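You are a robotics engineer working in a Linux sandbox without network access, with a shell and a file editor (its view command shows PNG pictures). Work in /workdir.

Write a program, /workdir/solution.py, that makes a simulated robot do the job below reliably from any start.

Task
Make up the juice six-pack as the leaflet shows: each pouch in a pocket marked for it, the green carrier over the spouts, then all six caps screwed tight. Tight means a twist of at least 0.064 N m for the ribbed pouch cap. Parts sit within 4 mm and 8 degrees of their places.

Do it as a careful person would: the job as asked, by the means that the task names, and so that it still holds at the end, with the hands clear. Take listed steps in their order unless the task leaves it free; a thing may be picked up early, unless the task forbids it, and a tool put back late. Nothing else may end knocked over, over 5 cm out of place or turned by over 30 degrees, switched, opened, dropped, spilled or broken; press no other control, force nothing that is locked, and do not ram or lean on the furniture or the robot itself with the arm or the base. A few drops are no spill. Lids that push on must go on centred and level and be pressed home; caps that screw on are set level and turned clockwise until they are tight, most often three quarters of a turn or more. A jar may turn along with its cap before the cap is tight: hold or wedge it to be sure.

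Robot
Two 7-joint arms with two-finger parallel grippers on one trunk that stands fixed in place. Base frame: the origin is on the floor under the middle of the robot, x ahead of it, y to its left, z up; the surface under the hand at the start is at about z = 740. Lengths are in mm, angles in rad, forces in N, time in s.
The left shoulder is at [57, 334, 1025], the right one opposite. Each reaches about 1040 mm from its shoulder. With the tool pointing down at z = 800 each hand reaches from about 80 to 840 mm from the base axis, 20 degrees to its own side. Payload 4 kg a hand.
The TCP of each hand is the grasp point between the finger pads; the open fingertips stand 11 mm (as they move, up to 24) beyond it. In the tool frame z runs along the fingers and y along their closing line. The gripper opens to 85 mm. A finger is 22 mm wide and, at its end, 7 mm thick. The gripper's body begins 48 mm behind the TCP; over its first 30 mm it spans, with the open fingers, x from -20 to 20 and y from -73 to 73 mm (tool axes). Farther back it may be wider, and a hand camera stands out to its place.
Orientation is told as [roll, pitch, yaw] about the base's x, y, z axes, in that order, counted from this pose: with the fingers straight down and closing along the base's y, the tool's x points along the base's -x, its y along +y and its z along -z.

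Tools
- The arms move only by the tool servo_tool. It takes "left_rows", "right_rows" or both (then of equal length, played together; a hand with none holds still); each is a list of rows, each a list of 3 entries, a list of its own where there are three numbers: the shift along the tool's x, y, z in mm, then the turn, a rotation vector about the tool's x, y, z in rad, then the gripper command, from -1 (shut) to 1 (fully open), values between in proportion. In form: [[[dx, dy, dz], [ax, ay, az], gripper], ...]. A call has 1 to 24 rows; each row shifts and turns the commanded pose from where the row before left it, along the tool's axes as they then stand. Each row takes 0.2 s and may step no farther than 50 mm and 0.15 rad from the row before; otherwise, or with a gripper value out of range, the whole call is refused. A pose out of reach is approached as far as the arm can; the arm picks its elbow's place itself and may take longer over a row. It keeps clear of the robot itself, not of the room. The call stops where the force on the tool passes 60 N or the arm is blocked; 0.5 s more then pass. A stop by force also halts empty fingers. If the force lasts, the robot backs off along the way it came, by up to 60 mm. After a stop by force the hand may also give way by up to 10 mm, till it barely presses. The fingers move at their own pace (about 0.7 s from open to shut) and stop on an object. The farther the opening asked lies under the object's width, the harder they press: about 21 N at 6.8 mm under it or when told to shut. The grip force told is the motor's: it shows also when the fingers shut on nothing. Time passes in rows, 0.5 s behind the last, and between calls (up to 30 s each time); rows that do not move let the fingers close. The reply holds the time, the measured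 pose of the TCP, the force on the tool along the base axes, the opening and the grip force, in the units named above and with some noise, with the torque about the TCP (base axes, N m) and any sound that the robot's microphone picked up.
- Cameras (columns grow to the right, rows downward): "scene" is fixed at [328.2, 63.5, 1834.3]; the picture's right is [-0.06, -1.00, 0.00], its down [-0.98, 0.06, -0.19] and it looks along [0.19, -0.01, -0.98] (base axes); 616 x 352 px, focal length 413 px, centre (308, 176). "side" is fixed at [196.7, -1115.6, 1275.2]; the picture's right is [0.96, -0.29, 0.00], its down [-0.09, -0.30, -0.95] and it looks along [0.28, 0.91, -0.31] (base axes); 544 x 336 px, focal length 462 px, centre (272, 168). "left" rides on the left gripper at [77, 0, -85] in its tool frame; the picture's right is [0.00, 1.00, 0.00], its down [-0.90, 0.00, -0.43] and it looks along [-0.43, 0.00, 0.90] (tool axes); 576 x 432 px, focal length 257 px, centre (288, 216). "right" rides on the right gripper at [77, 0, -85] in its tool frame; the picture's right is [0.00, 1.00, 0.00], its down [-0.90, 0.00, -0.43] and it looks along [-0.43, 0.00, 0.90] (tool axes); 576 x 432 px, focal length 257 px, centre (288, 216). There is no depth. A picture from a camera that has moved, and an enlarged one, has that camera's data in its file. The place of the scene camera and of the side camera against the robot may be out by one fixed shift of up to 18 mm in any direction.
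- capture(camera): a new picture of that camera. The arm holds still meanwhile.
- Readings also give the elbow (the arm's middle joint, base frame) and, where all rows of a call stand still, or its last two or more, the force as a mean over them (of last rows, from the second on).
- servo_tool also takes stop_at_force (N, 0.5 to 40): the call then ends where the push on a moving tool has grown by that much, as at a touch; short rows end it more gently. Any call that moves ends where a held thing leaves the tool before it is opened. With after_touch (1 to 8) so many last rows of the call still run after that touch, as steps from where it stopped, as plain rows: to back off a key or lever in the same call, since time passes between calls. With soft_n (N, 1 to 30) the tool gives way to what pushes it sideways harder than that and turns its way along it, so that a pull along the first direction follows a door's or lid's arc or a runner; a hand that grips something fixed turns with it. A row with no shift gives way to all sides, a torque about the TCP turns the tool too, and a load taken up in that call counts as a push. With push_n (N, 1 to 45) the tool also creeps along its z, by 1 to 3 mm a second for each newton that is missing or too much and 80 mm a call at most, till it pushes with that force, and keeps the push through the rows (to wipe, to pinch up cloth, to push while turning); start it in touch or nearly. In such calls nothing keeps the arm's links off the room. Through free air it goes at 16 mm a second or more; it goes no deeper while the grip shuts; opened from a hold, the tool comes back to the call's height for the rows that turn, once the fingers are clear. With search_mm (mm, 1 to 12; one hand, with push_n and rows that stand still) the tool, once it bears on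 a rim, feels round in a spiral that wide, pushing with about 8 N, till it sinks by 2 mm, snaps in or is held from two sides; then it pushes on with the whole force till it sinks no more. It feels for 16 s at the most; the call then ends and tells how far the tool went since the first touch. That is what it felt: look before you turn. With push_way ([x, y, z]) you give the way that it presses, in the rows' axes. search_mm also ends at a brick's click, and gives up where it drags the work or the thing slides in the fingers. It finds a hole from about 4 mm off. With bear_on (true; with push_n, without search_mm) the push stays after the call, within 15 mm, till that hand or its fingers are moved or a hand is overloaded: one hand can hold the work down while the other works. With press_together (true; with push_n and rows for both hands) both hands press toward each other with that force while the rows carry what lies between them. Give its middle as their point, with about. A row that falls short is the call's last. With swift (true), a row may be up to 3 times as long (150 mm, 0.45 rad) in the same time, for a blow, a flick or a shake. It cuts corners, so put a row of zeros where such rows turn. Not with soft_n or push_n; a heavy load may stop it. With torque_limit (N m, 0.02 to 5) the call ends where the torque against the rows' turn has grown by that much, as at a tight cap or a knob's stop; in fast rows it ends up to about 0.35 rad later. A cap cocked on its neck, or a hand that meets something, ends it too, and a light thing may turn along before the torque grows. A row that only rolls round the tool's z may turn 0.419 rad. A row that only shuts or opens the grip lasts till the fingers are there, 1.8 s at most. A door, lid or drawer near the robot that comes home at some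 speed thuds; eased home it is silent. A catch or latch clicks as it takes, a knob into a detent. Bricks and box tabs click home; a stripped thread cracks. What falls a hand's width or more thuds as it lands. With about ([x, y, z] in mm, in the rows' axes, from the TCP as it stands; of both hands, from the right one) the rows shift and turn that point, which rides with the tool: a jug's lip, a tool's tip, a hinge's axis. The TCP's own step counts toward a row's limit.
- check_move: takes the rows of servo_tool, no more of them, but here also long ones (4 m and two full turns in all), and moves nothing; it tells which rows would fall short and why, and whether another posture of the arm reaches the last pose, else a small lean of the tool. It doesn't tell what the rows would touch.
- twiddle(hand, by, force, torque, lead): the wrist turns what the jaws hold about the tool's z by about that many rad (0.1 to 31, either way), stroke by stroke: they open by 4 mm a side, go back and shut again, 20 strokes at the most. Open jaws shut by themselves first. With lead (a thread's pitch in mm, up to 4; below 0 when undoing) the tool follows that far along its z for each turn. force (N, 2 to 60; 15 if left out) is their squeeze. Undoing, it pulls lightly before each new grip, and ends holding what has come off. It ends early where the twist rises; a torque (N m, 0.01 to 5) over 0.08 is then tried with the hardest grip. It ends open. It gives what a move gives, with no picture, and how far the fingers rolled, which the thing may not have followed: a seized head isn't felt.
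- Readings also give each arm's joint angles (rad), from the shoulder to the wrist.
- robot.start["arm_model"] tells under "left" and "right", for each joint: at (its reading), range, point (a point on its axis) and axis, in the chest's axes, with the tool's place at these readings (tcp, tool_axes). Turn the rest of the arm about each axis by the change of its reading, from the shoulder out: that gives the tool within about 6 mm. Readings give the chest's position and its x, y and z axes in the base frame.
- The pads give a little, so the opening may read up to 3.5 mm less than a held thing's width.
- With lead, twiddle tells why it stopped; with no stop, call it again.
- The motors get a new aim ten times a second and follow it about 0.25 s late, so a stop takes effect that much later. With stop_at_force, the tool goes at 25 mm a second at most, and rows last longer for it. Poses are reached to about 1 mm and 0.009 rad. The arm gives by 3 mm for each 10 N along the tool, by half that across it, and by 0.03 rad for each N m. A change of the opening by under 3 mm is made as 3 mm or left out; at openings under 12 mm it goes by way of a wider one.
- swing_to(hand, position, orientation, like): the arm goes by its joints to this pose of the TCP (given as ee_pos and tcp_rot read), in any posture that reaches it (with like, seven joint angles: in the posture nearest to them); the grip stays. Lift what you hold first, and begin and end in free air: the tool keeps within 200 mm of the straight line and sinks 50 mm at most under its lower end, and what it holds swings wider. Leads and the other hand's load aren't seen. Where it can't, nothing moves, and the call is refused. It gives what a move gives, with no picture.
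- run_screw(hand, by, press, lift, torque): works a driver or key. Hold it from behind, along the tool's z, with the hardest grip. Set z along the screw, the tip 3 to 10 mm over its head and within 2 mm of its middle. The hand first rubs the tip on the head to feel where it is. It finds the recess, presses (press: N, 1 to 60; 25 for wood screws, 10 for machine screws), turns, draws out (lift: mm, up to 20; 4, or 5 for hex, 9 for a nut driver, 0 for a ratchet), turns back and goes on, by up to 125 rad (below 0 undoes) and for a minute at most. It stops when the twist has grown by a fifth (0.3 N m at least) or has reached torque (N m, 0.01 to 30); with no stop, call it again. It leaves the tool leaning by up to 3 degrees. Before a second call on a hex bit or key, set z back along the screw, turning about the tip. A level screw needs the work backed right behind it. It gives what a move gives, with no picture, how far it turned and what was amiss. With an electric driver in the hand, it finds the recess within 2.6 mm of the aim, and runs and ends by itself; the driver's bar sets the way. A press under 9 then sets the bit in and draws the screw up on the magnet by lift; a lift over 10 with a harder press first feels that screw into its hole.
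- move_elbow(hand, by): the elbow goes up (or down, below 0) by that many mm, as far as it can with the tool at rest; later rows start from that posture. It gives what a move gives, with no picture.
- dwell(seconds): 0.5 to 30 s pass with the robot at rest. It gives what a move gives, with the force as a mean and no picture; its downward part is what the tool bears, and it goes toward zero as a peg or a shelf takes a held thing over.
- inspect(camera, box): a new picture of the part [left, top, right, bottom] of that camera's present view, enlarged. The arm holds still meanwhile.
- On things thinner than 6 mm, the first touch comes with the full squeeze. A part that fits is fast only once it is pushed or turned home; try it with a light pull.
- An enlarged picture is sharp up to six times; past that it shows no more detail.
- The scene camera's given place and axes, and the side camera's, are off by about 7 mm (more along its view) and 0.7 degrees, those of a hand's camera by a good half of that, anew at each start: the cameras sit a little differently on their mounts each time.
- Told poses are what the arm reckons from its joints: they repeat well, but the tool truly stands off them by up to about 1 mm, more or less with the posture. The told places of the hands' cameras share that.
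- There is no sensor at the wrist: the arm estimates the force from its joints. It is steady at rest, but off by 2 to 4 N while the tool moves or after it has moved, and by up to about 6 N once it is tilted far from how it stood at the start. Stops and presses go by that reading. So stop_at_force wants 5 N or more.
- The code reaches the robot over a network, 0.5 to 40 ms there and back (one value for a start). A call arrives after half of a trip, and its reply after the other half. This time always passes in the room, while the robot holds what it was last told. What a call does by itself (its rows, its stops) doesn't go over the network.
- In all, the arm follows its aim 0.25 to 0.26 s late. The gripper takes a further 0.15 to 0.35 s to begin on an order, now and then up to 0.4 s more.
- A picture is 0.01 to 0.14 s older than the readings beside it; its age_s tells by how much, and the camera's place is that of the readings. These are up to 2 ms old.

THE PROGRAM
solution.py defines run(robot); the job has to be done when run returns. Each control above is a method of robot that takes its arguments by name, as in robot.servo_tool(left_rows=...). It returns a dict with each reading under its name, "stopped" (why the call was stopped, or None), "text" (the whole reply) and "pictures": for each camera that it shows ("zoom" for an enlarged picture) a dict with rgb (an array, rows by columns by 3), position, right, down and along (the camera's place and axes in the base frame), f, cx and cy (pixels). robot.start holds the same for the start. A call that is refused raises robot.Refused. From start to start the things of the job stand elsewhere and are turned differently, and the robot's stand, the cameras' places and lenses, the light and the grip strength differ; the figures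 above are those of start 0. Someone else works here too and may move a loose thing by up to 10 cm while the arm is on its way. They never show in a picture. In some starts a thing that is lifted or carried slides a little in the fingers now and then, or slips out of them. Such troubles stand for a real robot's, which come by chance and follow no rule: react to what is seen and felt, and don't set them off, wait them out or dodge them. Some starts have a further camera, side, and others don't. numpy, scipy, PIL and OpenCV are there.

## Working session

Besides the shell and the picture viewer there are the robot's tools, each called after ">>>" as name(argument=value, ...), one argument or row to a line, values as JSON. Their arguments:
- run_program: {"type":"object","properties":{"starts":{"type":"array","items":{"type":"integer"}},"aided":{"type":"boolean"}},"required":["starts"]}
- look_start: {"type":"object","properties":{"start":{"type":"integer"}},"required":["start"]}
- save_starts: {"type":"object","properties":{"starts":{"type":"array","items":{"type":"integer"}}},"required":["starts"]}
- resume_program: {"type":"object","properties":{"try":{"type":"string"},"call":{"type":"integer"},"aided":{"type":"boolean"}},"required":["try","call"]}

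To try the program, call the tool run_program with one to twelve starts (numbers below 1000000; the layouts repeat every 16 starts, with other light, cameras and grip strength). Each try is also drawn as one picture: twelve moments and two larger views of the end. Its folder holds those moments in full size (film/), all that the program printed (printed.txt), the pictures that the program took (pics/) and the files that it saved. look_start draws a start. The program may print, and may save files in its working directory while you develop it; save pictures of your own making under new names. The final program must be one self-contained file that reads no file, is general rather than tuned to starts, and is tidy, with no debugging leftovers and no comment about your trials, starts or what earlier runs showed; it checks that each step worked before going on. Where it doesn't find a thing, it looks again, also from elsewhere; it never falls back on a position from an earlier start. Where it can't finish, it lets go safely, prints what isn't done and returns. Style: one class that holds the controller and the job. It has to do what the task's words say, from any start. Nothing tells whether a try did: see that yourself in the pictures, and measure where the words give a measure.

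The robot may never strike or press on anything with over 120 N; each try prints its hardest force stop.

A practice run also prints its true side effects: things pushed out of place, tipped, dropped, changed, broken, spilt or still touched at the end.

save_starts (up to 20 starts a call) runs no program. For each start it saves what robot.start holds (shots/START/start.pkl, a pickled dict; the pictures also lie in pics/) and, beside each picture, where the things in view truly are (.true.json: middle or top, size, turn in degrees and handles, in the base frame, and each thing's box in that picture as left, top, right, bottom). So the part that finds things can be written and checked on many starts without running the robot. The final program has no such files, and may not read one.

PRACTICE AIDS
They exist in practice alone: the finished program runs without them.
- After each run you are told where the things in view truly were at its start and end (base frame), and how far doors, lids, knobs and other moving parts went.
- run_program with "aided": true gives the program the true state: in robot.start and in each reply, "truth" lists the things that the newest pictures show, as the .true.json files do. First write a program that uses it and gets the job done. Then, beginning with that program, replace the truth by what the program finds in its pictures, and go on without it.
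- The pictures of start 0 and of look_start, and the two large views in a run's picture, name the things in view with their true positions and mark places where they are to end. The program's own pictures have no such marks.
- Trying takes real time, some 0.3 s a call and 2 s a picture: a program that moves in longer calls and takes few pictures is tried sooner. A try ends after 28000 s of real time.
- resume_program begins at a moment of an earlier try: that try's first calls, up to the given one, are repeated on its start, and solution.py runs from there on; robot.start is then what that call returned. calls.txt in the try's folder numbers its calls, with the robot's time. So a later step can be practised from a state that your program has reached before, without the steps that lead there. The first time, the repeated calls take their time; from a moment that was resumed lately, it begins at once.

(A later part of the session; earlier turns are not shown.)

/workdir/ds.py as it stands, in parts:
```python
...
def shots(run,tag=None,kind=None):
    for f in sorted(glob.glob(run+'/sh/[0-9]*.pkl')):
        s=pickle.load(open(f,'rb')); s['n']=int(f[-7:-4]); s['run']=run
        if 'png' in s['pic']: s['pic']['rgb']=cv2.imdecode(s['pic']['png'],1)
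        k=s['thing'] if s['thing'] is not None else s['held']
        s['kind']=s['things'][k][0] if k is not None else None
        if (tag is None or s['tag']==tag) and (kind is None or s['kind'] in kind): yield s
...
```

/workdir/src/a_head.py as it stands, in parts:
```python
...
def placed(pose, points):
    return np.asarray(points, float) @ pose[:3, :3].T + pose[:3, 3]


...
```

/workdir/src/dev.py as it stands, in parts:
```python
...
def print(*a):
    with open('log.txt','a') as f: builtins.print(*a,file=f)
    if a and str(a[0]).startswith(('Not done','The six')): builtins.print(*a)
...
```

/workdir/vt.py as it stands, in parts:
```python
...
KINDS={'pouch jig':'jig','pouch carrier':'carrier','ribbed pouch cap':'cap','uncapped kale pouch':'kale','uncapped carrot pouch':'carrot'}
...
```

>>> run_program(
  starts=[24,29,30,31,32,33,34,35,36,37,38,39],
  aided=true,
)

```text
start 24: the program ran to its end; ended at 792 s after 373 calls; force stops 0; side effects: none; picture: runs/020_start24/film.png
truly, at the start (base frame, mm): pouch jig middle [562.0, 159.0, 762.0], turned 177.0 degrees; uncapped kale pouch middle [644.0, -206.0, 806.0], turned -71.0 degrees; uncapped kale pouch middle [711.0, -187.0, 806.0], turned -76.0 degrees; uncapped kale pouch middle [779.0, -168.0, 806.0], turned -73.0 degrees; uncapped carrot pouch middle [611.0, -91.0, 806.0], turned -77.0 degrees; uncapped carrot pouch middle [679.0, -72.0, 806.0], turned -72.0 degrees; uncapped carrot pouch middle [746.0, -53.0, 806.0], turned -74.0 degrees; pouch carrier middle [666.0, 375.0, 761.0], turned 85.0 degrees; ribbed pouch cap middle [502.0, 441.0, 749.0], turned -97.0 degrees; ribbed pouch cap middle [406.0, 104.0, 749.0], turned -120.0 degrees; ribbed pouch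 cap middle [516.0, 494.0, 749.0], turned -104.0 degrees; ribbed pouch cap middle [363.0, 410.0, 749.0], turned 146.0 degrees; ribbed pouch cap middle [611.0, 545.0, 749.0], turned -5.0 degrees; ribbed pouch cap middle [706.0, 143.0, 749.0], turned -78.0 degrees; cheese potato middle [525.0, -544.0, 764.0], turned -177.0 degrees; cheese potato middle [525.0, -458.0, 764.0], turned 176.0 degrees
truly, at the end (base frame, mm): pouch jig middle [562.0, 159.0, 762.0], turned 177.0 degrees; uncapped kale pouch middle [611.0, 88.0, 816.0], turned -7.0 degrees; uncapped kale pouch middle [613.0, 146.0, 816.0], turned -7.0 degrees; uncapped kale pouch middle [617.0, 204.0, 816.0], turned -7.0 degrees; uncapped carrot pouch middle [506.0, 95.0, 816.0], turned -5.0 degrees; uncapped carrot pouch middle [509.0, 152.0, 816.0], turned -7.0 degrees; uncapped carrot pouch middle [512.0, 210.0, 816.0], turned -8.0 degrees; pouch carrier middle [560.0, 149.0, 881.0], turned -3.0 degrees; ribbed pouch cap middle [512.0, 210.0, 873.0], turned 49.0 degrees; ribbed pouch cap middle [509.0, 152.0, 873.0], turned 66.0 degrees; ribbed pouch cap middle [611.0, 88.0, 873.0], turned 12.0 degrees; ribbed pouch cap middle [613.0, 146.0, 873.0], turned -69.0 degrees; ribbed pouch cap middle [617.0, 204.0, 873.0], turned 142.0 degrees; ribbed pouch cap middle [506.0, 95.0, 873.0], turned 51.0 degrees; cheese potato middle [525.0, -544.0, 764.0], turned -177.0 degrees; cheese potato middle [525.0, -458.0, 764.0], turned 176.0 degrees
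The six-pack is made up.

start 29: the program ran to its end; ended at 809 s after 383 calls; force stops 0; side effects: none; picture: runs/020_start29/film.png
truly, at the start (base frame, mm): pouch jig middle [678.0, -14.0, 762.0], turned -23.0 degrees; uncapped kale pouch middle [625.0, -379.0, 806.0], turned -80.0 degrees; uncapped kale pouch middle [694.0, -370.0, 806.0], turned -85.0 degrees; uncapped kale pouch middle [764.0, -361.0, 806.0], turned -82.0 degrees; uncapped carrot pouch middle [609.0, -260.0, 806.0], turned -86.0 degrees; uncapped carrot pouch middle [679.0, -251.0, 806.0], turned -81.0 degrees; uncapped carrot pouch middle [748.0, -242.0, 806.0], turned -83.0 degrees; pouch carrier middle [737.0, 215.0, 761.0], turned -90.0 degrees; ribbed pouch cap middle [579.0, 351.0, 749.0], turned -127.0 degrees; ribbed pouch cap middle [428.0, 273.0, 749.0], turned 0.0 degrees; ribbed pouch cap middle [494.0, 50.0, 749.0], turned 19.0 degrees; ribbed pouch cap middle [462.0, 208.0, 749.0], turned -3.0 degrees; ribbed pouch cap middle [446.0, 348.0, 749.0], turned -14.0 degrees; ribbed pouch cap middle [470.0, 117.0, 749.0], turned 33.0 degrees; cheese potato middle [573.0, -526.0, 764.0], turned 1.0 degrees; cheese potato middle [575.0, -608.0, 764.0], turned 176.0 degrees
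truly, at the end (base frame, mm): pouch jig middle [678.0, -14.0, 762.0], turned -23.0 degrees; uncapped kale pouch middle [611.0, -37.0, 816.0], turned -27.0 degrees; uncapped kale pouch middle [634.0, 16.0, 816.0], turned -27.0 degrees; uncapped kale pouch middle [657.0, 70.0, 816.0], turned -26.0 degrees; uncapped carrot pouch middle [708.0, -79.0, 816.0], turned -26.0 degrees; uncapped carrot pouch middle [732.0, -26.0, 816.0], turned -26.0 degrees; uncapped carrot pouch middle [754.0, 27.0, 816.0], turned -26.0 degrees; pouch carrier middle [683.0, -4.0, 881.0], turned 157.0 degrees; ribbed pouch cap middle [634.0, 16.0, 873.0], turned 20.0 degrees; ribbed pouch cap middle [657.0, 70.0, 873.0], turned 170.0 degrees; ribbed pouch cap middle [754.0, 27.0, 873.0], turned -143.0 degrees; ribbed pouch cap middle [732.0, -26.0, 873.0], turned 175.0 degrees; ribbed pouch cap middle [708.0, -79.0, 873.0], turned 123.0 degrees; ribbed pouch cap middle [611.0, -37.0, 873.0], turned -150.0 degrees; cheese potato middle [573.0, -526.0, 764.0], turned 1.0 degrees; cheese potato middle [575.0, -608.0, 764.0], turned 176.0 degrees
The six-pack is made up.

start 30: the program ran to its end; ended at 782 s after 373 calls; force stops 0; side effects: none; picture: runs/020_start30/film.png
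truly, at the start (base frame, mm): pouch jig middle [660.0, 65.0, 762.0], turned -92.0 degrees; uncapped kale pouch middle [591.0, -268.0, 806.0], turned -86.0 degrees; uncapped kale pouch middle [661.0, -267.0, 806.0], turned -91.0 degrees; uncapped kale pouch middle [731.0, -265.0, 806.0], turned -88.0 degrees; uncapped carrot pouch middle [589.0, -148.0, 806.0], turned -92.0 degrees; uncapped carrot pouch middle [659.0, -147.0, 806.0], turned -87.0 degrees; uncapped carrot pouch middle [729.0, -145.0, 806.0], turned -89.0 degrees; pouch carrier middle [670.0, 308.0, 761.0], turned -87.0 degrees; ribbed pouch cap middle [496.0, 268.0, 749.0], turned -50.0 degrees; ribbed pouch cap middle [476.0, -33.0, 749.0], turned -142.0 degrees; ribbed pouch cap middle [456.0, 78.0, 749.0], turned -125.0 degrees; ribbed pouch cap middle [416.0, 133.0, 749.0], turned -18.0 degrees; ribbed pouch cap middle [453.0, 344.0, 749.0], turned -135.0 degrees; ribbed pouch cap middle [591.0, 461.0, 749.0], turned 9.0 degrees; cheese potato middle [523.0, -425.0, 764.0], turned 1.0 degrees; pouch tray middle [660.0, -207.0, 748.0], turned -89.0 degrees
truly, at the end (base frame, mm): pouch jig middle [660.0, 65.0, 762.0], turned -92.0 degrees; uncapped kale pouch middle [614.0, 119.0, 816.0], turned -95.0 degrees; uncapped kale pouch middle [672.0, 119.0, 816.0], turned -94.0 degrees; uncapped kale pouch middle [729.0, 116.0, 816.0], turned -95.0 degrees; uncapped carrot pouch middle [610.0, 14.0, 816.0], turned -96.0 degrees; uncapped carrot pouch middle [669.0, 11.0, 816.0], turned -95.0 degrees; uncapped carrot pouch middle [726.0, 9.0, 816.0], turned -96.0 degrees; pouch carrier middle [671.0, 64.0, 881.0], turned -92.0 degrees; ribbed pouch cap middle [669.0, 11.0, 873.0], turned 107.0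 degrees; ribbed pouch cap middle [729.0, 116.0, 873.0], turned 77.0 degrees; ribbed pouch cap middle [726.0, 9.0, 873.0], turned 62.0 degrees; ribbed pouch cap middle [672.0, 119.0, 873.0], turned 170.0 degrees; ribbed pouch cap middle [614.0, 119.0, 873.0], turned 23.0 degrees; ribbed pouch cap middle [610.0, 14.0, 873.0], turned 149.0 degrees; cheese potato middle [525.0, -594.0, 764.0], turned -177.0 degrees; cheese potato middle [525.0, -508.0, 764.0], turned 176.0 degrees
The six-pack is made up.

start 31: the program ran to its end; ended at 800 s after 384 calls; force stops 0; side effects: none; picture: runs/020_start31/film.png
truly, at the start (base frame, mm): pouch jig middle [616.0, 98.0, 762.0], turned -90.0 degrees; uncapped kale pouch middle [605.0, -265.0, 806.0], turned -85.0 degrees; uncapped kale pouch middle [675.0, -262.0, 806.0], turned -90.0 degrees; uncapped kale pouch middle [745.0, -259.0, 806.0], turned -87.0 degrees; uncapped carrot pouch middle [600.0, -145.0, 806.0], turned -91.0 degrees; uncapped carrot pouch middle [670.0, -142.0, 806.0], turned -86.0 degrees; uncapped carrot pouch middle [740.0, -140.0, 806.0], turned -88.0 degrees; pouch carrier middle [643.0, 331.0, 761.0], turned -91.0 degrees; ribbed pouch cap middle [499.0, 361.0, 749.0], turned 62.0 degrees; ribbed pouch cap middle [428.0, 249.0, 749.0], turned 14.0 degrees; ribbed pouch cap middle [459.0, 67.0, 749.0], turned -93.0 degrees; ribbed pouch cap middle [385.0, 430.0, 749.0], turned 49.0 degrees; ribbed pouch cap middle [766.0, 24.0, 749.0], turned -50.0 degrees; ribbed pouch cap middle [366.0, 348.0, 749.0], turned -145.0 degrees; cheese potato middle [523.0, -425.0, 764.0], turned 1.0 degrees; pouch tray middle [672.0, -202.0, 748.0], turned -88.0 degrees
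truly, at the end (base frame, mm): pouch jig middle [616.0, 98.0, 762.0], turned -90.0 degrees; uncapped kale pouch middle [568.0, 151.0, 816.0], turned -94.0 degrees; uncapped kale pouch middle [626.0, 151.0, 816.0], turned -94.0 degrees; uncapped kale pouch middle [684.0, 150.0, 816.0], turned -93.0 degrees; uncapped carrot pouch middle [567.0, 45.0, 816.0], turned -94.0 degrees; uncapped carrot pouch middle [625.0, 45.0, 816.0], turned -94.0 degrees; uncapped carrot pouch middle [684.0, 44.0, 816.0], turned -94.0 degrees; pouch carrier middle [626.0, 97.0, 881.0], turned -90.0 degrees; ribbed pouch cap middle [625.0, 45.0, 873.0], turned -152.0 degrees; ribbed pouch cap middle [684.0, 44.0, 873.0], turned 179.0 degrees; ribbed pouch cap middle [567.0, 45.0, 873.0], turned 85.0 degrees; ribbed pouch cap middle [568.0, 151.0, 873.0], turned -175.0 degrees; ribbed pouch cap middle [684.0, 150.0, 873.0], turned -164.0 degrees; ribbed pouch cap middle [626.0, 151.0, 873.0], turned 12.0 degrees; cheese potato middle [525.0, -594.0, 764.0], turned -177.0 degrees; cheese potato middle [525.0, -508.0, 764.0], turned 176.0 degrees
The six-pack is made up.

start 32: the program ran to its end; ended at 784 s after 372 calls; force stops 0; side effects: none; picture: runs/020_start32/film.png
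truly, at the start (base frame, mm): pouch jig middle [639.0, 88.0, 762.0], turned -83.0 degrees; uncapped kale pouch middle [585.0, -270.0, 806.0], turned -87.0 degrees; uncapped kale pouch middle [655.0, -270.0, 806.0], turned -92.0 degrees; uncapped kale pouch middle [725.0, -270.0, 806.0], turned -89.0 degrees; uncapped carrot pouch middle [585.0, -150.0, 806.0], turned -93.0 degrees; uncapped carrot pouch middle [655.0, -150.0, 806.0], turned -88.0 degrees; uncapped carrot pouch middle [725.0, -150.0, 806.0], turned -90.0 degrees; pouch carrier middle [676.0, 333.0, 761.0], turned -89.0 degrees; ribbed pouch cap middle [488.0, 54.0, 749.0], turned -126.0 degrees; ribbed pouch cap middle [464.0, 232.0, 749.0], turned 114.0 degrees; ribbed pouch cap middle [513.0, 319.0, 749.0], turned -79.0 degrees; ribbed pouch cap middle [392.0, 360.0, 749.0], turned -148.0 degrees; ribbed pouch cap middle [482.0, 157.0, 749.0], turned 132.0 degrees; ribbed pouch cap middle [342.0, 246.0, 749.0], turned -44.0 degrees; pouch tray middle [655.0, -210.0, 748.0], turned -90.0 degrees; cheese potato middle [523.0, -425.0, 764.0], turned 1.0 degrees
truly, at the end (base frame, mm): pouch jig middle [639.0, 88.0, 762.0], turned -83.0 degrees; uncapped kale pouch middle [586.0, 136.0, 816.0], turned -87.0 degrees; uncapped kale pouch middle [643.0, 142.0, 816.0], turned -88.0 degrees; uncapped kale pouch middle [701.0, 148.0, 816.0], turned -87.0 degrees; uncapped carrot pouch middle [598.0, 30.0, 816.0], turned -87.0 degrees; uncapped carrot pouch middle [655.0, 38.0, 816.0], turned -86.0 degrees; uncapped carrot pouch middle [713.0, 44.0, 816.0], turned -88.0 degrees; pouch carrier middle [649.0, 89.0, 881.0], turned -84.0 degrees; ribbed pouch cap middle [655.0, 38.0, 873.0], turned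 52.0 degrees; ribbed pouch cap middle [598.0, 30.0, 873.0], turned -89.0 degrees; ribbed pouch cap middle [713.0, 44.0, 873.0], turned 76.0 degrees; ribbed pouch cap middle [643.0, 142.0, 873.0], turned 7.0 degrees; ribbed pouch cap middle [586.0, 136.0, 873.0], turned -32.0 degrees; ribbed pouch cap middle [701.0, 148.0, 873.0], turned 133.0 degrees; cheese potato middle [525.0, -594.0, 764.0], turned -177.0 degrees; cheese potato middle [525.0, -508.0, 764.0], turned 176.0 degrees
The six-pack is made up.

start 33: the program ran to its end; ended at 995 s after 489 calls; force stops 0; side effects: none; picture: runs/020_start33/film.png
truly, at the start (base frame, mm): pouch jig middle [705.0, 92.0, 762.0], turned -88.0 degrees; uncapped kale pouch middle [580.0, -258.0, 806.0], turned -86.0 degrees; uncapped kale pouch middle [650.0, -257.0, 806.0], turned -91.0 degrees; uncapped kale pouch middle [720.0, -257.0, 806.0], turned -88.0 degrees; uncapped carrot pouch middle [579.0, -138.0, 806.0], turned -92.0 degrees; uncapped carrot pouch middle [649.0, -137.0, 806.0], turned -87.0 degrees; uncapped carrot pouch middle [719.0, -137.0, 806.0], turned -89.0 degrees; pouch carrier middle [718.0, 343.0, 761.0], turned -68.0 degrees; ribbed pouch cap middle [519.0, 48.0, 749.0], turned -34.0 degrees; ribbed pouch cap middle [528.0, 269.0, 749.0], turned 160.0 degrees; ribbed pouch cap middle [455.0, 304.0, 749.0], turned -175.0 degrees; ribbed pouch cap middle [600.0, 480.0, 749.0], turned 129.0 degrees; ribbed pouch cap middle [539.0, 117.0, 749.0], turned 147.0 degrees; ribbed pouch cap middle [880.0, 15.0, 749.0], turned -174.0 degrees; pouch tray middle [649.0, -197.0, 748.0], turned -89.0 degrees; cheese potato middle [623.0, -425.0, 764.0], turned 1.0 degrees
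truly, at the end (base frame, mm): pouch jig middle [705.0, 92.0, 762.0], turned -88.0 degrees; uncapped kale pouch middle [656.0, 144.0, 816.0], turned -92.0 degrees; uncapped kale pouch middle [714.0, 144.0, 816.0], turned -92.0 degrees; uncapped kale pouch middle [771.0, 148.0, 816.0], turned -92.0 degrees; uncapped carrot pouch middle [659.0, 37.0, 816.0], turned -92.0 degrees; uncapped carrot pouch middle [717.0, 40.0, 816.0], turned -91.0 degrees; uncapped carrot pouch middle [774.0, 40.0, 816.0], turned -91.0 degrees; pouch carrier middle [714.0, 92.0, 881.0], turned -88.0 degrees; ribbed pouch cap middle [717.0, 40.0, 873.0], turned 152.0 degrees; ribbed pouch cap middle [659.0, 37.0, 873.0], turned -43.0 degrees; ribbed pouch cap middle [771.0, 148.0, 873.0], turned -8.0 degrees; ribbed pouch cap middle [656.0, 144.0, 873.0], turned -82.0 degrees; ribbed pouch cap middle [774.0, 40.0, 873.0], turned -36.0 degrees; ribbed pouch cap middle [714.0, 144.0, 873.0], turned -46.0 degrees; cheese potato middle [625.0, -594.0, 764.0], turned -177.0 degrees; cheese potato middle [625.0, -508.0, 764.0], turned 176.0 degrees
The six-pack is made up.

start 34: the program ran to its end; ended at 831 s after 400 calls; force stops 0; side effects: none; picture: runs/020_start34/film.png
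truly, at the start (base frame, mm): pouch jig middle [621.0, 2.0, 762.0], turned -91.0 degrees; uncapped kale pouch middle [494.0, -363.0, 806.0], turned -85.0 degrees; uncapped kale pouch middle [564.0, -360.0, 806.0], turned -90.0 degrees; uncapped kale pouch middle [634.0, -358.0, 806.0], turned -87.0 degrees; uncapped carrot pouch middle [489.0, -243.0, 806.0], turned -91.0 degrees; uncapped carrot pouch middle [559.0, -240.0, 806.0], turned -86.0 degrees; uncapped carrot pouch middle [629.0, -238.0, 806.0], turned -88.0 degrees; pouch carrier middle [696.0, 228.0, 761.0], turned -88.0 degrees; ribbed pouch cap middle [456.0, -103.0, 749.0], turned -158.0 degrees; ribbed pouch cap middle [762.0, 66.0, 749.0], turned -52.0 degrees; ribbed pouch cap middle [401.0, 6.0, 749.0], turned 176.0 degrees; ribbed pouch cap middle [472.0, 182.0, 749.0], turned 23.0 degrees; ribbed pouch cap middle [479.0, 26.0, 749.0], turned 94.0 degrees; ribbed pouch cap middle [529.0, 181.0, 749.0], turned -168.0 degrees; pouch tray middle [561.0, -300.0, 748.0], turned -88.0 degrees; cheese potato middle [523.0, -525.0, 764.0], turned 1.0 degrees
truly, at the end (base frame, mm): pouch jig middle [621.0, 2.0, 762.0], turned -91.0 degrees; uncapped kale pouch middle [573.0, 57.0, 816.0], turned -93.0 degrees; uncapped kale pouch middle [631.0, 55.0, 816.0], turned -93.0 degrees; uncapped kale pouch middle [690.0, 54.0, 816.0], turned -94.0 degrees; uncapped carrot pouch middle [572.0, -50.0, 816.0], turned -93.0 degrees; uncapped carrot pouch middle [629.0, -50.0, 816.0], turned -93.0 degrees; uncapped carrot pouch middle [688.0, -52.0, 816.0], turned -94.0 degrees; pouch carrier middle [630.0, 2.0, 881.0], turned -92.0 degrees; ribbed pouch cap middle [631.0, 55.0, 873.0], turned 40.0 degrees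; ribbed pouch cap middle [573.0, 57.0, 873.0], turned -160.0 degrees; ribbed pouch cap middle [688.0, -52.0, 873.0], turned 3.0 degrees; ribbed pouch cap middle [690.0, 54.0, 873.0], turned -156.0 degrees; ribbed pouch cap middle [572.0, -50.0, 873.0], turned -97.0 degrees; ribbed pouch cap middle [629.0, -50.0, 873.0], turned -4.0 degrees; cheese potato middle [523.0, -525.0, 764.0], turned 1.0 degrees; cheese potato middle [525.0, -608.0, 764.0], turned 176.0 degrees
The six-pack is made up.

start 35: the program ran to its end; ended at 804 s after 385 calls; force stops 0; side effects: none; picture: runs/020_start35/film.png
truly, at the start (base frame, mm): pouch jig middle [602.0, 74.0, 762.0], turned -91.0 degrees; uncapped kale pouch middle [577.0, -261.0, 806.0], turned -88.0 degrees; uncapped kale pouch middle [647.0, -262.0, 806.0], turned -93.0 degrees; uncapped kale pouch middle [717.0, -263.0, 806.0], turned -90.0 degrees; uncapped carrot pouch middle [578.0, -141.0, 806.0], turned -94.0 degrees; uncapped carrot pouch middle [648.0, -142.0, 806.0], turned -89.0 degrees; uncapped carrot pouch middle [718.0, -143.0, 806.0], turned -91.0 degrees; pouch carrier middle [690.0, 314.0, 761.0], turned -89.0 degrees; ribbed pouch cap middle [434.0, 184.0, 749.0], turned 111.0 degrees; ribbed pouch cap middle [439.0, 314.0, 749.0], turned 56.0 degrees; ribbed pouch cap middle [748.0, 182.0, 749.0], turned 120.0 degrees; ribbed pouch cap middle [501.0, 241.0, 749.0], turned 13.0 degrees; ribbed pouch cap middle [447.0, 480.0, 749.0], turned 107.0 degrees; ribbed pouch cap middle [558.0, 250.0, 749.0], turned -87.0 degrees; pouch tray middle [648.0, -202.0, 748.0], turned -91.0 degrees; leaflet middle [893.0, 279.0, 873.0], turned -90.0 degrees
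truly, at the end (base frame, mm): pouch jig middle [602.0, 74.0, 762.0], turned -91.0 degrees; uncapped kale pouch middle [556.0, 128.0, 816.0], turned -95.0 degrees; uncapped kale pouch middle [614.0, 128.0, 816.0], turned -94.0 degrees; uncapped kale pouch middle [672.0, 125.0, 816.0], turned -95.0 degrees; uncapped carrot pouch middle [553.0, 22.0, 816.0], turned -95.0 degrees; uncapped carrot pouch middle [611.0, 21.0, 816.0], turned -94.0 degrees; uncapped carrot pouch middle [669.0, 21.0, 816.0], turned -95.0 degrees; pouch carrier middle [614.0, 73.0, 881.0], turned -91.0 degrees; ribbed pouch cap middle [669.0, 21.0, 873.0], turned -82.0 degrees; ribbed pouch cap middle [611.0, 21.0, 873.0], turned -155.0 degrees; ribbed pouch cap middle [553.0, 22.0, 873.0], turned -73.0 degrees; ribbed pouch cap middle [556.0, 128.0, 873.0], turned 170.0 degrees; ribbed pouch cap middle [614.0, 128.0, 873.0], turned -116.0 degrees; ribbed pouch cap middle [672.0, 125.0, 873.0], turned 80.0 degrees; cheese potato middle [525.0, -594.0, 764.0], turned -177.0 degrees; cheese potato middle [525.0, -508.0, 764.0], turned 176.0 degrees
The six-pack is made up.

start 36: the program ran to its end; ended at 768 s after 372 calls; force stops 0; side effects: none; picture: runs/020_start36/film.png
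truly, at the start (base frame, mm): pouch jig middle [672.0, 87.0, 762.0], turned 83.0 degrees; uncapped kale pouch middle [573.0, -252.0, 806.0], turned -93.0 degrees; uncapped kale pouch middle [643.0, -260.0, 806.0], turned -98.0 degrees; uncapped kale pouch middle [712.0, -267.0, 806.0], turned -95.0 degrees; uncapped carrot pouch middle [585.0, -133.0, 806.0], turned -99.0 degrees; uncapped carrot pouch middle [655.0, -140.0, 806.0], turned -94.0 degrees; uncapped carrot pouch middle [724.0, -147.0, 806.0], turned -96.0 degrees; pouch carrier middle [736.0, 311.0, 761.0], turned -87.0 degrees; ribbed pouch cap middle [439.0, 181.0, 749.0], turned -136.0 degrees; ribbed pouch cap middle [496.0, 290.0, 749.0], turned -104.0 degrees; ribbed pouch cap middle [556.0, 271.0, 749.0], turned -42.0 degrees; ribbed pouch cap middle [504.0, 119.0, 749.0], turned -139.0 degrees; ribbed pouch cap middle [712.0, 433.0, 749.0], turned 73.0 degrees; ribbed pouch cap middle [599.0, 410.0, 749.0], turned 55.0 degrees; pouch tray middle [649.0, -200.0, 748.0], turned -96.0 degrees
truly, at the end (base frame, mm): pouch jig middle [672.0, 87.0, 762.0], turned 83.0 degrees; uncapped kale pouch middle [598.0, 43.0, 816.0], turned -99.0 degrees; uncapped kale pouch middle [656.0, 36.0, 816.0], turned -100.0 degrees; uncapped kale pouch middle [714.0, 28.0, 816.0], turned -99.0 degrees; uncapped carrot pouch middle [612.0, 148.0, 816.0], turned -100.0 degrees; uncapped carrot pouch middle [669.0, 141.0, 816.0], turned -101.0 degrees; uncapped carrot pouch middle [726.0, 135.0, 816.0], turned -101.0 degrees; pouch carrier middle [661.0, 88.0, 881.0], turned -97.0 degrees; ribbed pouch cap middle [726.0, 135.0, 873.0], turned 58.0 degrees; ribbed pouch cap middle [612.0, 148.0, 873.0],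 turned 62.0 degrees; ribbed pouch cap middle [656.0, 36.0, 873.0], turned 116.0 degrees; ribbed pouch cap middle [598.0, 43.0, 873.0], turned 59.0 degrees; ribbed pouch cap middle [669.0, 141.0, 873.0], turned -143.0 degrees; ribbed pouch cap middle [714.0, 28.0, 873.0], turned -156.0 degrees; cheese potato middle [575.0, -594.0, 764.0], turned -177.0 degrees; cheese potato middle [575.0, -508.0, 764.0], turned 176.0 degrees
The six-pack is made up.

start 37: the program ran to its end; ended at 768 s after 365 calls; force stops 0; side effects: none; picture: runs/020_start37/film.png
truly, at the start (base frame, mm): pouch jig middle [636.0, 48.0, 762.0], turned -79.0 degrees; uncapped kale pouch middle [607.0, -299.0, 806.0], turned -87.0 degrees; uncapped kale pouch middle [677.0, -299.0, 806.0], turned -92.0 degrees; uncapped kale pouch middle [747.0, -300.0, 806.0], turned -89.0 degrees; uncapped carrot pouch middle [607.0, -179.0, 806.0], turned -93.0 degrees; uncapped carrot pouch middle [677.0, -179.0, 806.0], turned -88.0 degrees; uncapped carrot pouch middle [747.0, -180.0, 806.0], turned -90.0 degrees; pouch carrier middle [745.0, 332.0, 761.0], turned -95.0 degrees; ribbed pouch cap middle [516.0, 332.0, 749.0], turned -174.0 degrees; ribbed pouch cap middle [463.0, 1.0, 749.0], turned -10.0 degrees; ribbed pouch cap middle [566.0, 303.0, 749.0], turned -4.0 degrees; ribbed pouch cap middle [443.0, 70.0, 749.0], turned 45.0 degrees; ribbed pouch cap middle [614.0, 399.0, 749.0], turned 106.0 degrees; ribbed pouch cap middle [433.0, 229.0, 749.0], turned 170.0 degrees; cheese potato middle [575.0, -644.0, 764.0], turned -177.0 degrees; cheese potato middle [575.0, -558.0, 764.0], turned 176.0 degrees
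truly, at the end (base frame, mm): pouch jig middle [636.0, 48.0, 762.0], turned -79.0 degrees; uncapped kale pouch middle [579.0, 91.0, 816.0], turned -81.0 degrees; uncapped kale pouch middle [636.0, 102.0, 816.0], turned -83.0 degrees; uncapped kale pouch middle [693.0, 113.0, 816.0], turned -82.0 degrees; uncapped carrot pouch middle [599.0, -12.0, 816.0], turned -82.0 degrees; uncapped carrot pouch middle [656.0, -2.0, 816.0], turned -81.0 degrees; uncapped carrot pouch middle [713.0, 10.0, 816.0], turned -82.0 degrees; pouch carrier middle [646.0, 51.0, 881.0], turned -79.0 degrees; ribbed pouch cap middle [656.0, -2.0, 873.0], turned -25.0 degrees; ribbed pouch cap middle [693.0, 113.0, 873.0], turned -173.0 degrees; ribbed pouch cap middle [713.0, 10.0, 873.0], turned 164.0 degrees; ribbed pouch cap middle [579.0, 91.0, 873.0], turned -136.0 degrees; ribbed pouch cap middle [636.0, 102.0, 873.0], turned -106.0 degrees; ribbed pouch cap middle [599.0, -12.0, 873.0], turned -21.0 degrees; cheese potato middle [575.0, -558.0, 764.0], turned 176.0 degrees; cheese potato middle [573.0, -476.0, 764.0], turned 1.0 degrees
The six-pack is made up.

start 38: the program ran to its end; ended at 785 s after 373 calls; force stops 0; side effects: none; picture: runs/020_start38/film.png
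truly, at the start (base frame, mm): pouch jig middle [651.0, -8.0, 762.0], turned -92.0 degrees; uncapped kale pouch middle [465.0, -354.0, 806.0], turned -83.0 degrees; uncapped kale pouch middle [534.0, -349.0, 806.0], turned -88.0 degrees; uncapped kale pouch middle [604.0, -344.0, 806.0], turned -85.0 degrees; uncapped carrot pouch middle [456.0, -234.0, 806.0], turned -89.0 degrees; uncapped carrot pouch middle [526.0, -229.0, 806.0], turned -84.0 degrees; uncapped carrot pouch middle [596.0, -224.0, 806.0], turned -86.0 degrees; pouch carrier middle [599.0, 253.0, 761.0], turned -85.0 degrees; ribbed pouch cap middle [407.0, -66.0, 749.0], turned -159.0 degrees; ribbed pouch cap middle [478.0, -49.0, 749.0], turned 4.0 degrees; ribbed pouch cap middle [431.0, 375.0, 749.0], turned -38.0 degrees; ribbed pouch cap middle [512.0, 117.0, 749.0], turned -13.0 degrees; ribbed pouch cap middle [463.0, 112.0, 749.0], turned 163.0 degrees; ribbed pouch cap middle [350.0, 99.0, 749.0], turned -2.0 degrees; pouch tray middle [530.0, -289.0, 748.0], turned -86.0 degrees; cheese potato middle [523.0, -525.0, 764.0], turned 1.0 degrees
truly, at the end (base frame, mm): pouch jig middle [651.0, -8.0, 762.0], turned -92.0 degrees; uncapped kale pouch middle [605.0, 47.0, 816.0], turned -96.0 degrees; uncapped kale pouch middle [663.0, 45.0, 816.0], turned -95.0 degrees; uncapped kale pouch middle [720.0, 43.0, 816.0], turned -95.0 degrees; uncapped carrot pouch middle [601.0, -59.0, 816.0], turned -95.0 degrees; uncapped carrot pouch middle [659.0, -61.0, 816.0], turned -96.0 degrees; uncapped carrot pouch middle [717.0, -62.0, 816.0], turned -95.0 degrees; pouch carrier middle [659.0, -9.0, 881.0], turned -92.0 degrees; ribbed pouch cap middle [717.0, -62.0, 873.0], turned 41.0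 degrees; ribbed pouch cap middle [720.0, 43.0, 873.0], turned -156.0 degrees; ribbed pouch cap middle [659.0, -61.0, 873.0], turned 93.0 degrees; ribbed pouch cap middle [601.0, -59.0, 873.0], turned 175.0 degrees; ribbed pouch cap middle [605.0, 47.0, 873.0], turned -41.0 degrees; ribbed pouch cap middle [663.0, 45.0, 873.0], turned -175.0 degrees; cheese potato middle [523.0, -525.0, 764.0], turned 1.0 degrees; cheese potato middle [525.0, -608.0, 764.0], turned 176.0 degrees
The six-pack is made up.

start 39: the program ran to its end; ended at 817 s after 391 calls; force stops 0; side effects: none; picture: runs/020_start39/film.png
truly, at the start (base frame, mm): pouch jig middle [609.0, 31.0, 762.0], turned 85.0 degrees; uncapped kale pouch middle [505.0, -321.0, 806.0], turned -87.0 degrees; uncapped kale pouch middle [575.0, -321.0, 806.0], turned -92.0 degrees; uncapped kale pouch middle [645.0, -322.0, 806.0], turned -89.0 degrees; uncapped carrot pouch middle [505.0, -201.0, 806.0], turned -93.0 degrees; uncapped carrot pouch middle [575.0, -201.0, 806.0], turned -88.0 degrees; uncapped carrot pouch middle [645.0, -202.0, 806.0], turned -90.0 degrees; pouch carrier middle [687.0, 244.0, 761.0], turned -91.0 degrees; ribbed pouch cap middle [526.0, 424.0, 749.0], turned 111.0 degrees; ribbed pouch cap middle [546.0, 368.0, 749.0], turned 60.0 degrees; ribbed pouch cap middle [380.0, -6.0, 749.0], turned 170.0 degrees; ribbed pouch cap middle [356.0, 314.0, 749.0], turned -79.0 degrees; ribbed pouch cap middle [747.0, 64.0, 749.0], turned -174.0 degrees; ribbed pouch cap middle [391.0, 148.0, 749.0], turned 52.0 degrees; pouch tray middle [575.0, -261.0, 748.0], turned -90.0 degrees; cheese potato middle [523.0, -475.0, 764.0], turned 1.0 degrees
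truly, at the end (base frame, mm): pouch jig middle [609.0, 31.0, 762.0], turned 85.0 degrees; uncapped kale pouch middle [536.0, -15.0, 816.0], turned -100.0 degrees; uncapped kale pouch middle [594.0, -20.0, 816.0], turned -99.0 degrees; uncapped kale pouch middle [652.0, -25.0, 816.0], turned -100.0 degrees; uncapped carrot pouch middle [547.0, 90.0, 816.0], turned -99.0 degrees; uncapped carrot pouch middle [605.0, 85.0, 816.0], turned -99.0 degrees; uncapped carrot pouch middle [662.0, 81.0, 816.0], turned -99.0 degrees; pouch carrier middle [599.0, 32.0, 881.0], turned -96.0 degrees; ribbed pouch cap middle [652.0, -25.0, 873.0], turned -120.0 degrees; ribbed pouch cap middle [547.0, 90.0, 873.0], turned -154.0 degrees; ribbed pouch cap middle [594.0, -20.0, 873.0], turned 7.0 degrees; ribbed pouch cap middle [536.0, -15.0, 873.0], turned 58.0 degrees; ribbed pouch cap middle [605.0, 85.0, 873.0], turned -20.0 degrees; ribbed pouch cap middle [662.0, 81.0, 873.0], turned -121.0 degrees; cheese potato middle [525.0, -558.0, 764.0], turned 176.0 degrees; cheese potato middle [523.0, -475.0, 764.0], turned 1.0 degrees
The six-pack is made up.
```

```bash
cd /workdir; python3 ev.py 020; du -sh runs; df -h /workdir | tail -1
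```

```text
020_start24 pouch d 1.4 yaw -5.0 tilt 0 carrier 1.5 capz 108.8..110.4 packmin [0.44 0.86] back 1 surveys 1 tw 6
020_start29 pouch d 1.4 yaw -4.0 tilt 0 carrier 1.4 capz 109.0..109.8 packmin [0.42 0.76] back 2 surveys 1 tw 7
020_start30 pouch d 1.4 yaw -4.0 tilt 0 carrier 1.2 capz 108.5..110.6 packmin [0.42 0.73] back 1 surveys 1 tw 6
        lower 5.2 [-0.5, -0.6, 1.2] stopped in row 2 (right hand): the force
020_start31 pouch d 1.0 yaw -4.0 tilt 0 carrier 1.0 capz 109.3..110.9 packmin [0.41 0.81] back 0 surveys 1 tw 6
020_start32 pouch d 1.7 yaw -5.0 tilt 0 carrier 0.2 capz 109.3..110.2 packmin [0.45 0.87] back 1 surveys 1 tw 6
020_start33 pouch d 1.6 yaw -4.0 tilt 0 carrier 1.1 capz 109.9..110.6 packmin [0.44 0.75] back 3 surveys 3 tw 6
        !LOC 7 cap [0.18, 0.16] [0.0, 0.0] err [22.5, -44.0, 0.5]
        !TAKE cap right [879.5, 15.0] cost 0.7 lean 40 46.4 0.1
        lower 2.6 [-1.0, 0.4, 0.9] stopped in row 1 (left hand): the force 
        lower 11.1 [-0.7, 0.8, 0.5] stopped in row 3 (right hand): the force
        lower 10.7 [-0.9, -0.3, 0.1] stopped in row 3 (right hand): the force
        lower 11.0 [-0.3, 0.3, -0.1] stopped in row 3 (right hand): the force
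        lower 10.5 [-0.1, 0.9, 1.1] stopped in row 3 (right hand): the force
        lower 10.6 [0.3, -0.7, 1.5] stopped in row 3 (right hand): the force
        lower 10.3 [-0.2, 1.4, 0.4] stopped in row 3 (right hand): the force
        !PUT 264.7 7.2 [768.7, 34.8, 933.5]
        lower 12.9 [-0.5, 1.1, -0.7] stopped in row 4 (right hand): the force
020_start34 pouch d 1.6 yaw -3.0 tilt 0 carrier 1.0 capz 109.5..110.3 packmin [0.43 0.63] back 2 surveys 1 tw 7
        lower 6.5 [0.2, 0.1, 2.2] stopped in row 2 (right hand): the force
020_start35 pouch d 1.6 yaw -4.0 tilt 0 carrier 2.2 capz 109.2..110.7 packmin [0.4  0.77] back 0 surveys 2 tw 6
        !LOC 73 cap [0.13, 0.0] [0.0, 0.0] err [27.0, -90.5, 0.5]
        !TAKE cap left [749.0, 181.5] cost 1.5 lean 5 46.8 0.1
020_start36 pouch d 1.2 yaw -4.0 tilt 0 carrier 1.1 capz 108.8..110.7 packmin [0.42 0.8 ] back 1 surveys 1 tw 6
020_start37 pouch d 1.2 yaw -4.0 tilt 0 carrier 1.1 capz 108.2..110.1 packmin [0.43 0.68] back 0 surveys 1 tw 6
020_start38 pouch d 1.3 yaw -4.0 tilt 0 carrier 2.1 capz 109.0..109.7 packmin [0.41 0.7 ] back 1 surveys 1 tw 6
020_start39 pouch d 1.5 yaw -5.0 tilt 0 carrier 0.1 capz 108.7..109.9 packmin [0.44 0.53] back 0 surveys 1 tw 6
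3.5G	runs
/dev/vda        252G  5.0G   77G   7% /
```

```bash
cd /workdir && grep -n -B8 -A22 "lower 11.1" runs/020_start33/log.txt | cut -c1-150; cat > q.py <<'E'
from vt import *
for run in sorted(glob.glob('runs/019_*')+glob.glob('runs/020_*')):
    out=[]
    for s in shots(run,'sight'):
        if s['held'] is None: continue
        k=s['things'][s['held']][0]; p=s['tool']@np.linalg.inv(s['grip']); c=placed(p,(0,0,{'cap':9.5,'carrier':21.5}.get(k,62)))
        T=[t for t in s['truth'] if KINDS.get(t['name'])==k]
        if not T: continue
        t=min(T,key=lambda t:np.linalg.norm(t['centre']-c)); d=(t['centre']-c)@p[:3,:3]
        if np.linalg.norm(d)>2.5 or t['tilt']>1: out.append(f"{s['n']}:{k}{np.round(d,1)}t{t['tilt']}")
    if out: print(run[5:],' '.join(out[:7]))
E
python3 q.py
```

```text
39-  pack 31 3 jig [0.58, 0.65] [-0.1, 0.2] 0.2 err [0.9, 0.2, 0.0] -0.1
40-  lower 0.0 [-0.8, -0.4, 3.7] 
41-  loc 32 kale [0.58, 0.81] [-0.4, 0.8] err [-0.3, 0.3, 0.0] 1.9
42-STEP pocket 6 lacks its carrot pouch 201.2
43-  loc 33 carrot [0.64, 0.91] [-0.1, -0.3] err [-0.1, 0.2, 0.0] -1.0
44-  loc 34 carrot [0.6, 0.91] [-0.2, 0.0] err [-0.3, 0.2, 0.0] -1.0
45-  take carrot right [718.7, -136.8] cost 1.6 lean 30 7.6 25.6
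46-  pack 35 3 jig [0.45, 0.66] [-0.3, 0.3] -0.3 err [0.6, 0.5, 0.0] -0.3
47:  lower 11.1 [-0.7, 0.8, 0.5] stopped in row 3 (right hand): the force
48-  pack 36 3 jig [0.46, 0.7] [-0.1, -0.2] -0.0 err [0.5, 0.3, 0.0] -0.4
49-  lower 10.7 [-0.9, -0.3, 0.1] stopped in row 3 (right hand): the force
50-  pack 37 3 jig [0.46, 0.63] [0.2, 0.3] 0.1 err [0.8, 0.6, 0.0] -0.3
51-  lower 11.0 [-0.3, 0.3, -0.1] stopped in row 3 (right hand): the force
52-  pack 38 3 jig [0.46, 0.64] [0.2, 0.0] -0.0 err [1.0, 0.6, 0.0] -0.3
53-  lower 10.5 [-0.1, 0.9, 1.1] stopped in row 3 (right hand): the force
54-  pack 39 3 jig [0.47, 0.64] [-0.1, -0.2] 0.0 err [0.9, 0.4, 0.0] -0.3
55-  lower 10.6 [0.3, -0.7, 1.5] stopped in row 3 (right hand): the force
56-  pack 40 3 jig [0.45, 0.65] [-0.2, -0.0] -0.0 err [0.7, 0.4, 0.0] -0.4
57-  lower 10.3 [-0.2, 1.4, 0.4] stopped in row 3 (right hand): the force
58-  !PUT 264.7 7.2 [768.7, 34.8, 933.5]
59-  lower 12.9 [-0.5, 1.1, -0.7] stopped in row 4 (right hand): the force
60-  pack 46 inf jig [0.89, 0.85] [-1.2, -0.9] -0.0 err [-0.6, -0.5, 0.0] -0.4
61-  pouches [1.99, 1.95, 1.8, 1.57, 1.48, 1.45, 1.41, 1.32, 1.29]
62-survey 46 292.1 14 602 740.0 
63-    jig [-0.6, -0.5, 0.0] -0.4 | kale2 [-1.3, -0.5, -0.0] 0.6 | kale0 [-1.4, -0.1, -0.0] 1.6 | kale1 [-1.9, -0.6, -0.0] 0.6 | carrier [-0.2, 0.6, 0
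64-STEP pocket 6 lacks its carrot pouch 292.1
65-  loc 47 carrot [0.6, 0.84] [-0.4, 0.3] err [-0.4, -0.2, 0.0] 0.0
66-  loc 48 carrot [0.58, 0.91] [-0.0, 0.0] err [-0.4, -0.2, 0.0] 0.0
67-  take carrot right [718.6, -136.2] cost 1.6 lean 30 7.2 26.0
68-  pack 49 3 jig [0.47, 0.61] [1.2, 1.1] 0.0 err [0.7, 0.5, 0.0] -0.4
69-  lower 0.0 [0.2, 0.3, 2.2] 
019_start17 14:kale[ 0.5 -0.9 -0.2]t10 15:kale[ 1.  -1.2 -0.7]t10
019_start21 29:carrot[ 0.6 -0.7 -5.2]t0
019_start22 25:carrot[-0.8 -0.3 -3.2]t1
019_start27 18:kale[-0.8 -0.  -0.5]t5 19:kale[-0.4 -0.8  0.1]t5 86:cap[ 0.2 -0.1  0.6]t5 87:cap[ 0.2 -0.5  0.3]t5
019_start28 34:carrot[-1.   0.8  0.5]t5 35:carrot[-0.6  0.6  0.4]t5
020_start24 30:carrot[-0.3 -0.9  0.2]t5 31:carrot[-0.3 -0.7  0.3]t5
020_start29 18:kale[-0.3 -1.3 -0.5]t5 19:kale[-1.3 -0.9 -1. ]t5 38:carrier[0.2 0.3 0.4]t4
020_start30 25:carrot[-0.5 -0.5 -3.4]t0
020_start33 21:kale[ 0.1 -0.5 -0.2]t10 22:kale[ 0.2 -1.2 -0.8]t10 35:carrot[-0.4 -0.5 -8.3]t1 36:carrot[ 0.5  0.4 -8.3]t1 37:carrot[ 0.6 -0.4 -8.3]t0 38:carrot[ 0.9  1.3 -7.7]t1 39:carrot[ 0.8 -0.6 -7.9]t0
020_start34 9:cap[-0.8 -1.4  1.9]t3 21:kale[ 0.3 -0.5 -4.1]t1 42:carrier[ 0.3  0.8 -5.6]t0 71:cap[-0.2  0.4  3.1]t0
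020_start39 51:cap[-1.  -1.   1.5]t2
```

```bash
cd /workdir && ls runs | awk -F_ '{c[$1]=c[$1]" "substr($2,6)} END{for(k in c) print k":"c[k]}' | sort; grep -il "left the\|slipped\|no longer\|leaves" runs/*/calls.txt runs/*/log.txt runs/*/printed.txt 2>/dev/null | head -20; head -5 runs/020_start33/calls.txt | cut -c1-250
```

```text
002: 0
003: 0
004: 0
005: 0
006: 0
007: 0
008: 0
009: 0
010: 0
011: 0
012: 0
013: 0
014: 1
015: 0 13 2 6
016: 10 11 12 13 14 15 3 4 5 7 8 9
018: 1 13 6 8
019: 16 17 18 19 20 21 22 23 25 26 27 28
020: 24 29 30 31 32 33 34 35 36 37 38 39
runs/015_start2/log.txt
runs/004_start0/printed.txt
1 8.1 s swing_to
2 14.4 s swing_to
3 15.7 s servo_tool
4 15.7 s capture
5 18.3 s servo_tool
```

```bash
cd /workdir && grep -i -B6 -A8 "left the\|slipped\|no longer\|leaves" runs/015_start2/log.txt | cut -c1-260 | head -40; echo; for r in runs/014_* runs/015_* runs/016_*; do echo "$r $(grep -c -i 'take\|grip' $r/log.txt) $(grep -i 'fail\|lost\|!' $r/log.txt | cut -c1-110 | head -3 | tr '\n' '|')"; done
```

```text
  loc 39 carrot seat [0.9, 0.1, 0.0] 0.0 tilt 0
take carrot right [489.0, -243.0] cost 0.0 True 179.6 6.9
  inhand 43 carrot r lean 0 d(tool) [-0.3, -0.4, -0.5] dz 0.5 yaw -0.8 tilt 0 op 6.9 36.8
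  lower 0.0 [-1.4, 0.2, 5.0] 
  loc 45 carrot seat [0.9, 0.1, 0.0] -1.0 tilt 0
take carrier left [696.0, 228.0] cost 0.7 True 207.2 4.8
  !play left 208.7 stopped in row 4 (left hand): the held thing left the tool; the commanded pose is now the measured one [696.2, 226.9, 914.8] [630.0, 1.8, 932.0] [0.9, 0.2, 0.4] 0.0
survey 225.6 14 elbow 336.8
take carrier left [697.0, 226.0] cost 0.7 True 241.8 4.8
  inhand 56 carrier l lean 0 d(tool) [-0.1, 0.6, 0.3] dz -0.3 yaw -0.2 tilt 0 op 4.8 34.8
  lower 0.0 [0.4, 0.1, 4.4] 
  loc 58 carrier seat [0.0, -0.8, 0.0] 0.0 tilt 0
take cap left [472.0, 182.0] cost 0.4 True 264.9 27.6
  inhand 62 cap l lean 5 d(tool) [0.2, 0.2, -0.8] dz 0.8 yaw 0.0 tilt 0 op 27.6 37.2
  lower 0.0 [-0.9, -1.2, 5.0] 

runs/014_start1 14 
runs/015_start0 15   !play right 372.4 None [341.9, 238.2, 953.6] [341.8, 244.6, 807.9] [0.1, -0.7, 3.0] 46.4|  !play right 396.7 None [345.8, 238.6, 952.5] [341.8, 244.6, 950.9] [0.0, -0.9, 1.8] 46.4|  !play right 433.7 None [343.5, 243.6, 938.7] [583.0, 133.6, 936.3] [-0.1, 0.4, 1.4] 28.1|
runs/015_start13 5   !play right 12.8 None [294.8, -475.9, 1059.5] [270.0, -430.0, 1076.0] [1.0, -0.9, -0.2] 85.3|  !play right 21.8 None [294.0, -475.9, 1059.4] [400.0, -220.0, 1076.0] [0.1, 0.5, 0.1] 85.3|  !play right 22.6 None [294.6, -475.0, 1058.4] [633.2, -220.0, 1074.5] [-0.3, 0.2, -0.1] 85.3|
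runs/015_start2 19   !play left 208.7 stopped in row 4 (left hand): the held thing left the tool; the commanded pose is now the m|  !play right 438.0 None [380.9, 258.2, 913.7] [378.8, 258.6, 807.9] [-0.8, 1.0, 0.9] 45.9|  !play right 464.6 None [378.3, 258.6, 930.6] [378.8, 258.6, 807.9] [-1.0, 1.0, 0.7] 45.9|
runs/015_start6 13 
runs/016_start10 15 
runs/016_start11 13 
runs/016_start12 14 
runs/016_start13 13 
runs/016_start14 13 
runs/016_start15 14 
runs/016_start3 13 
runs/016_start4 13 
runs/016_start5 14 
runs/016_start7 14 
runs/016_start8 13 
runs/016_start9 13 
```

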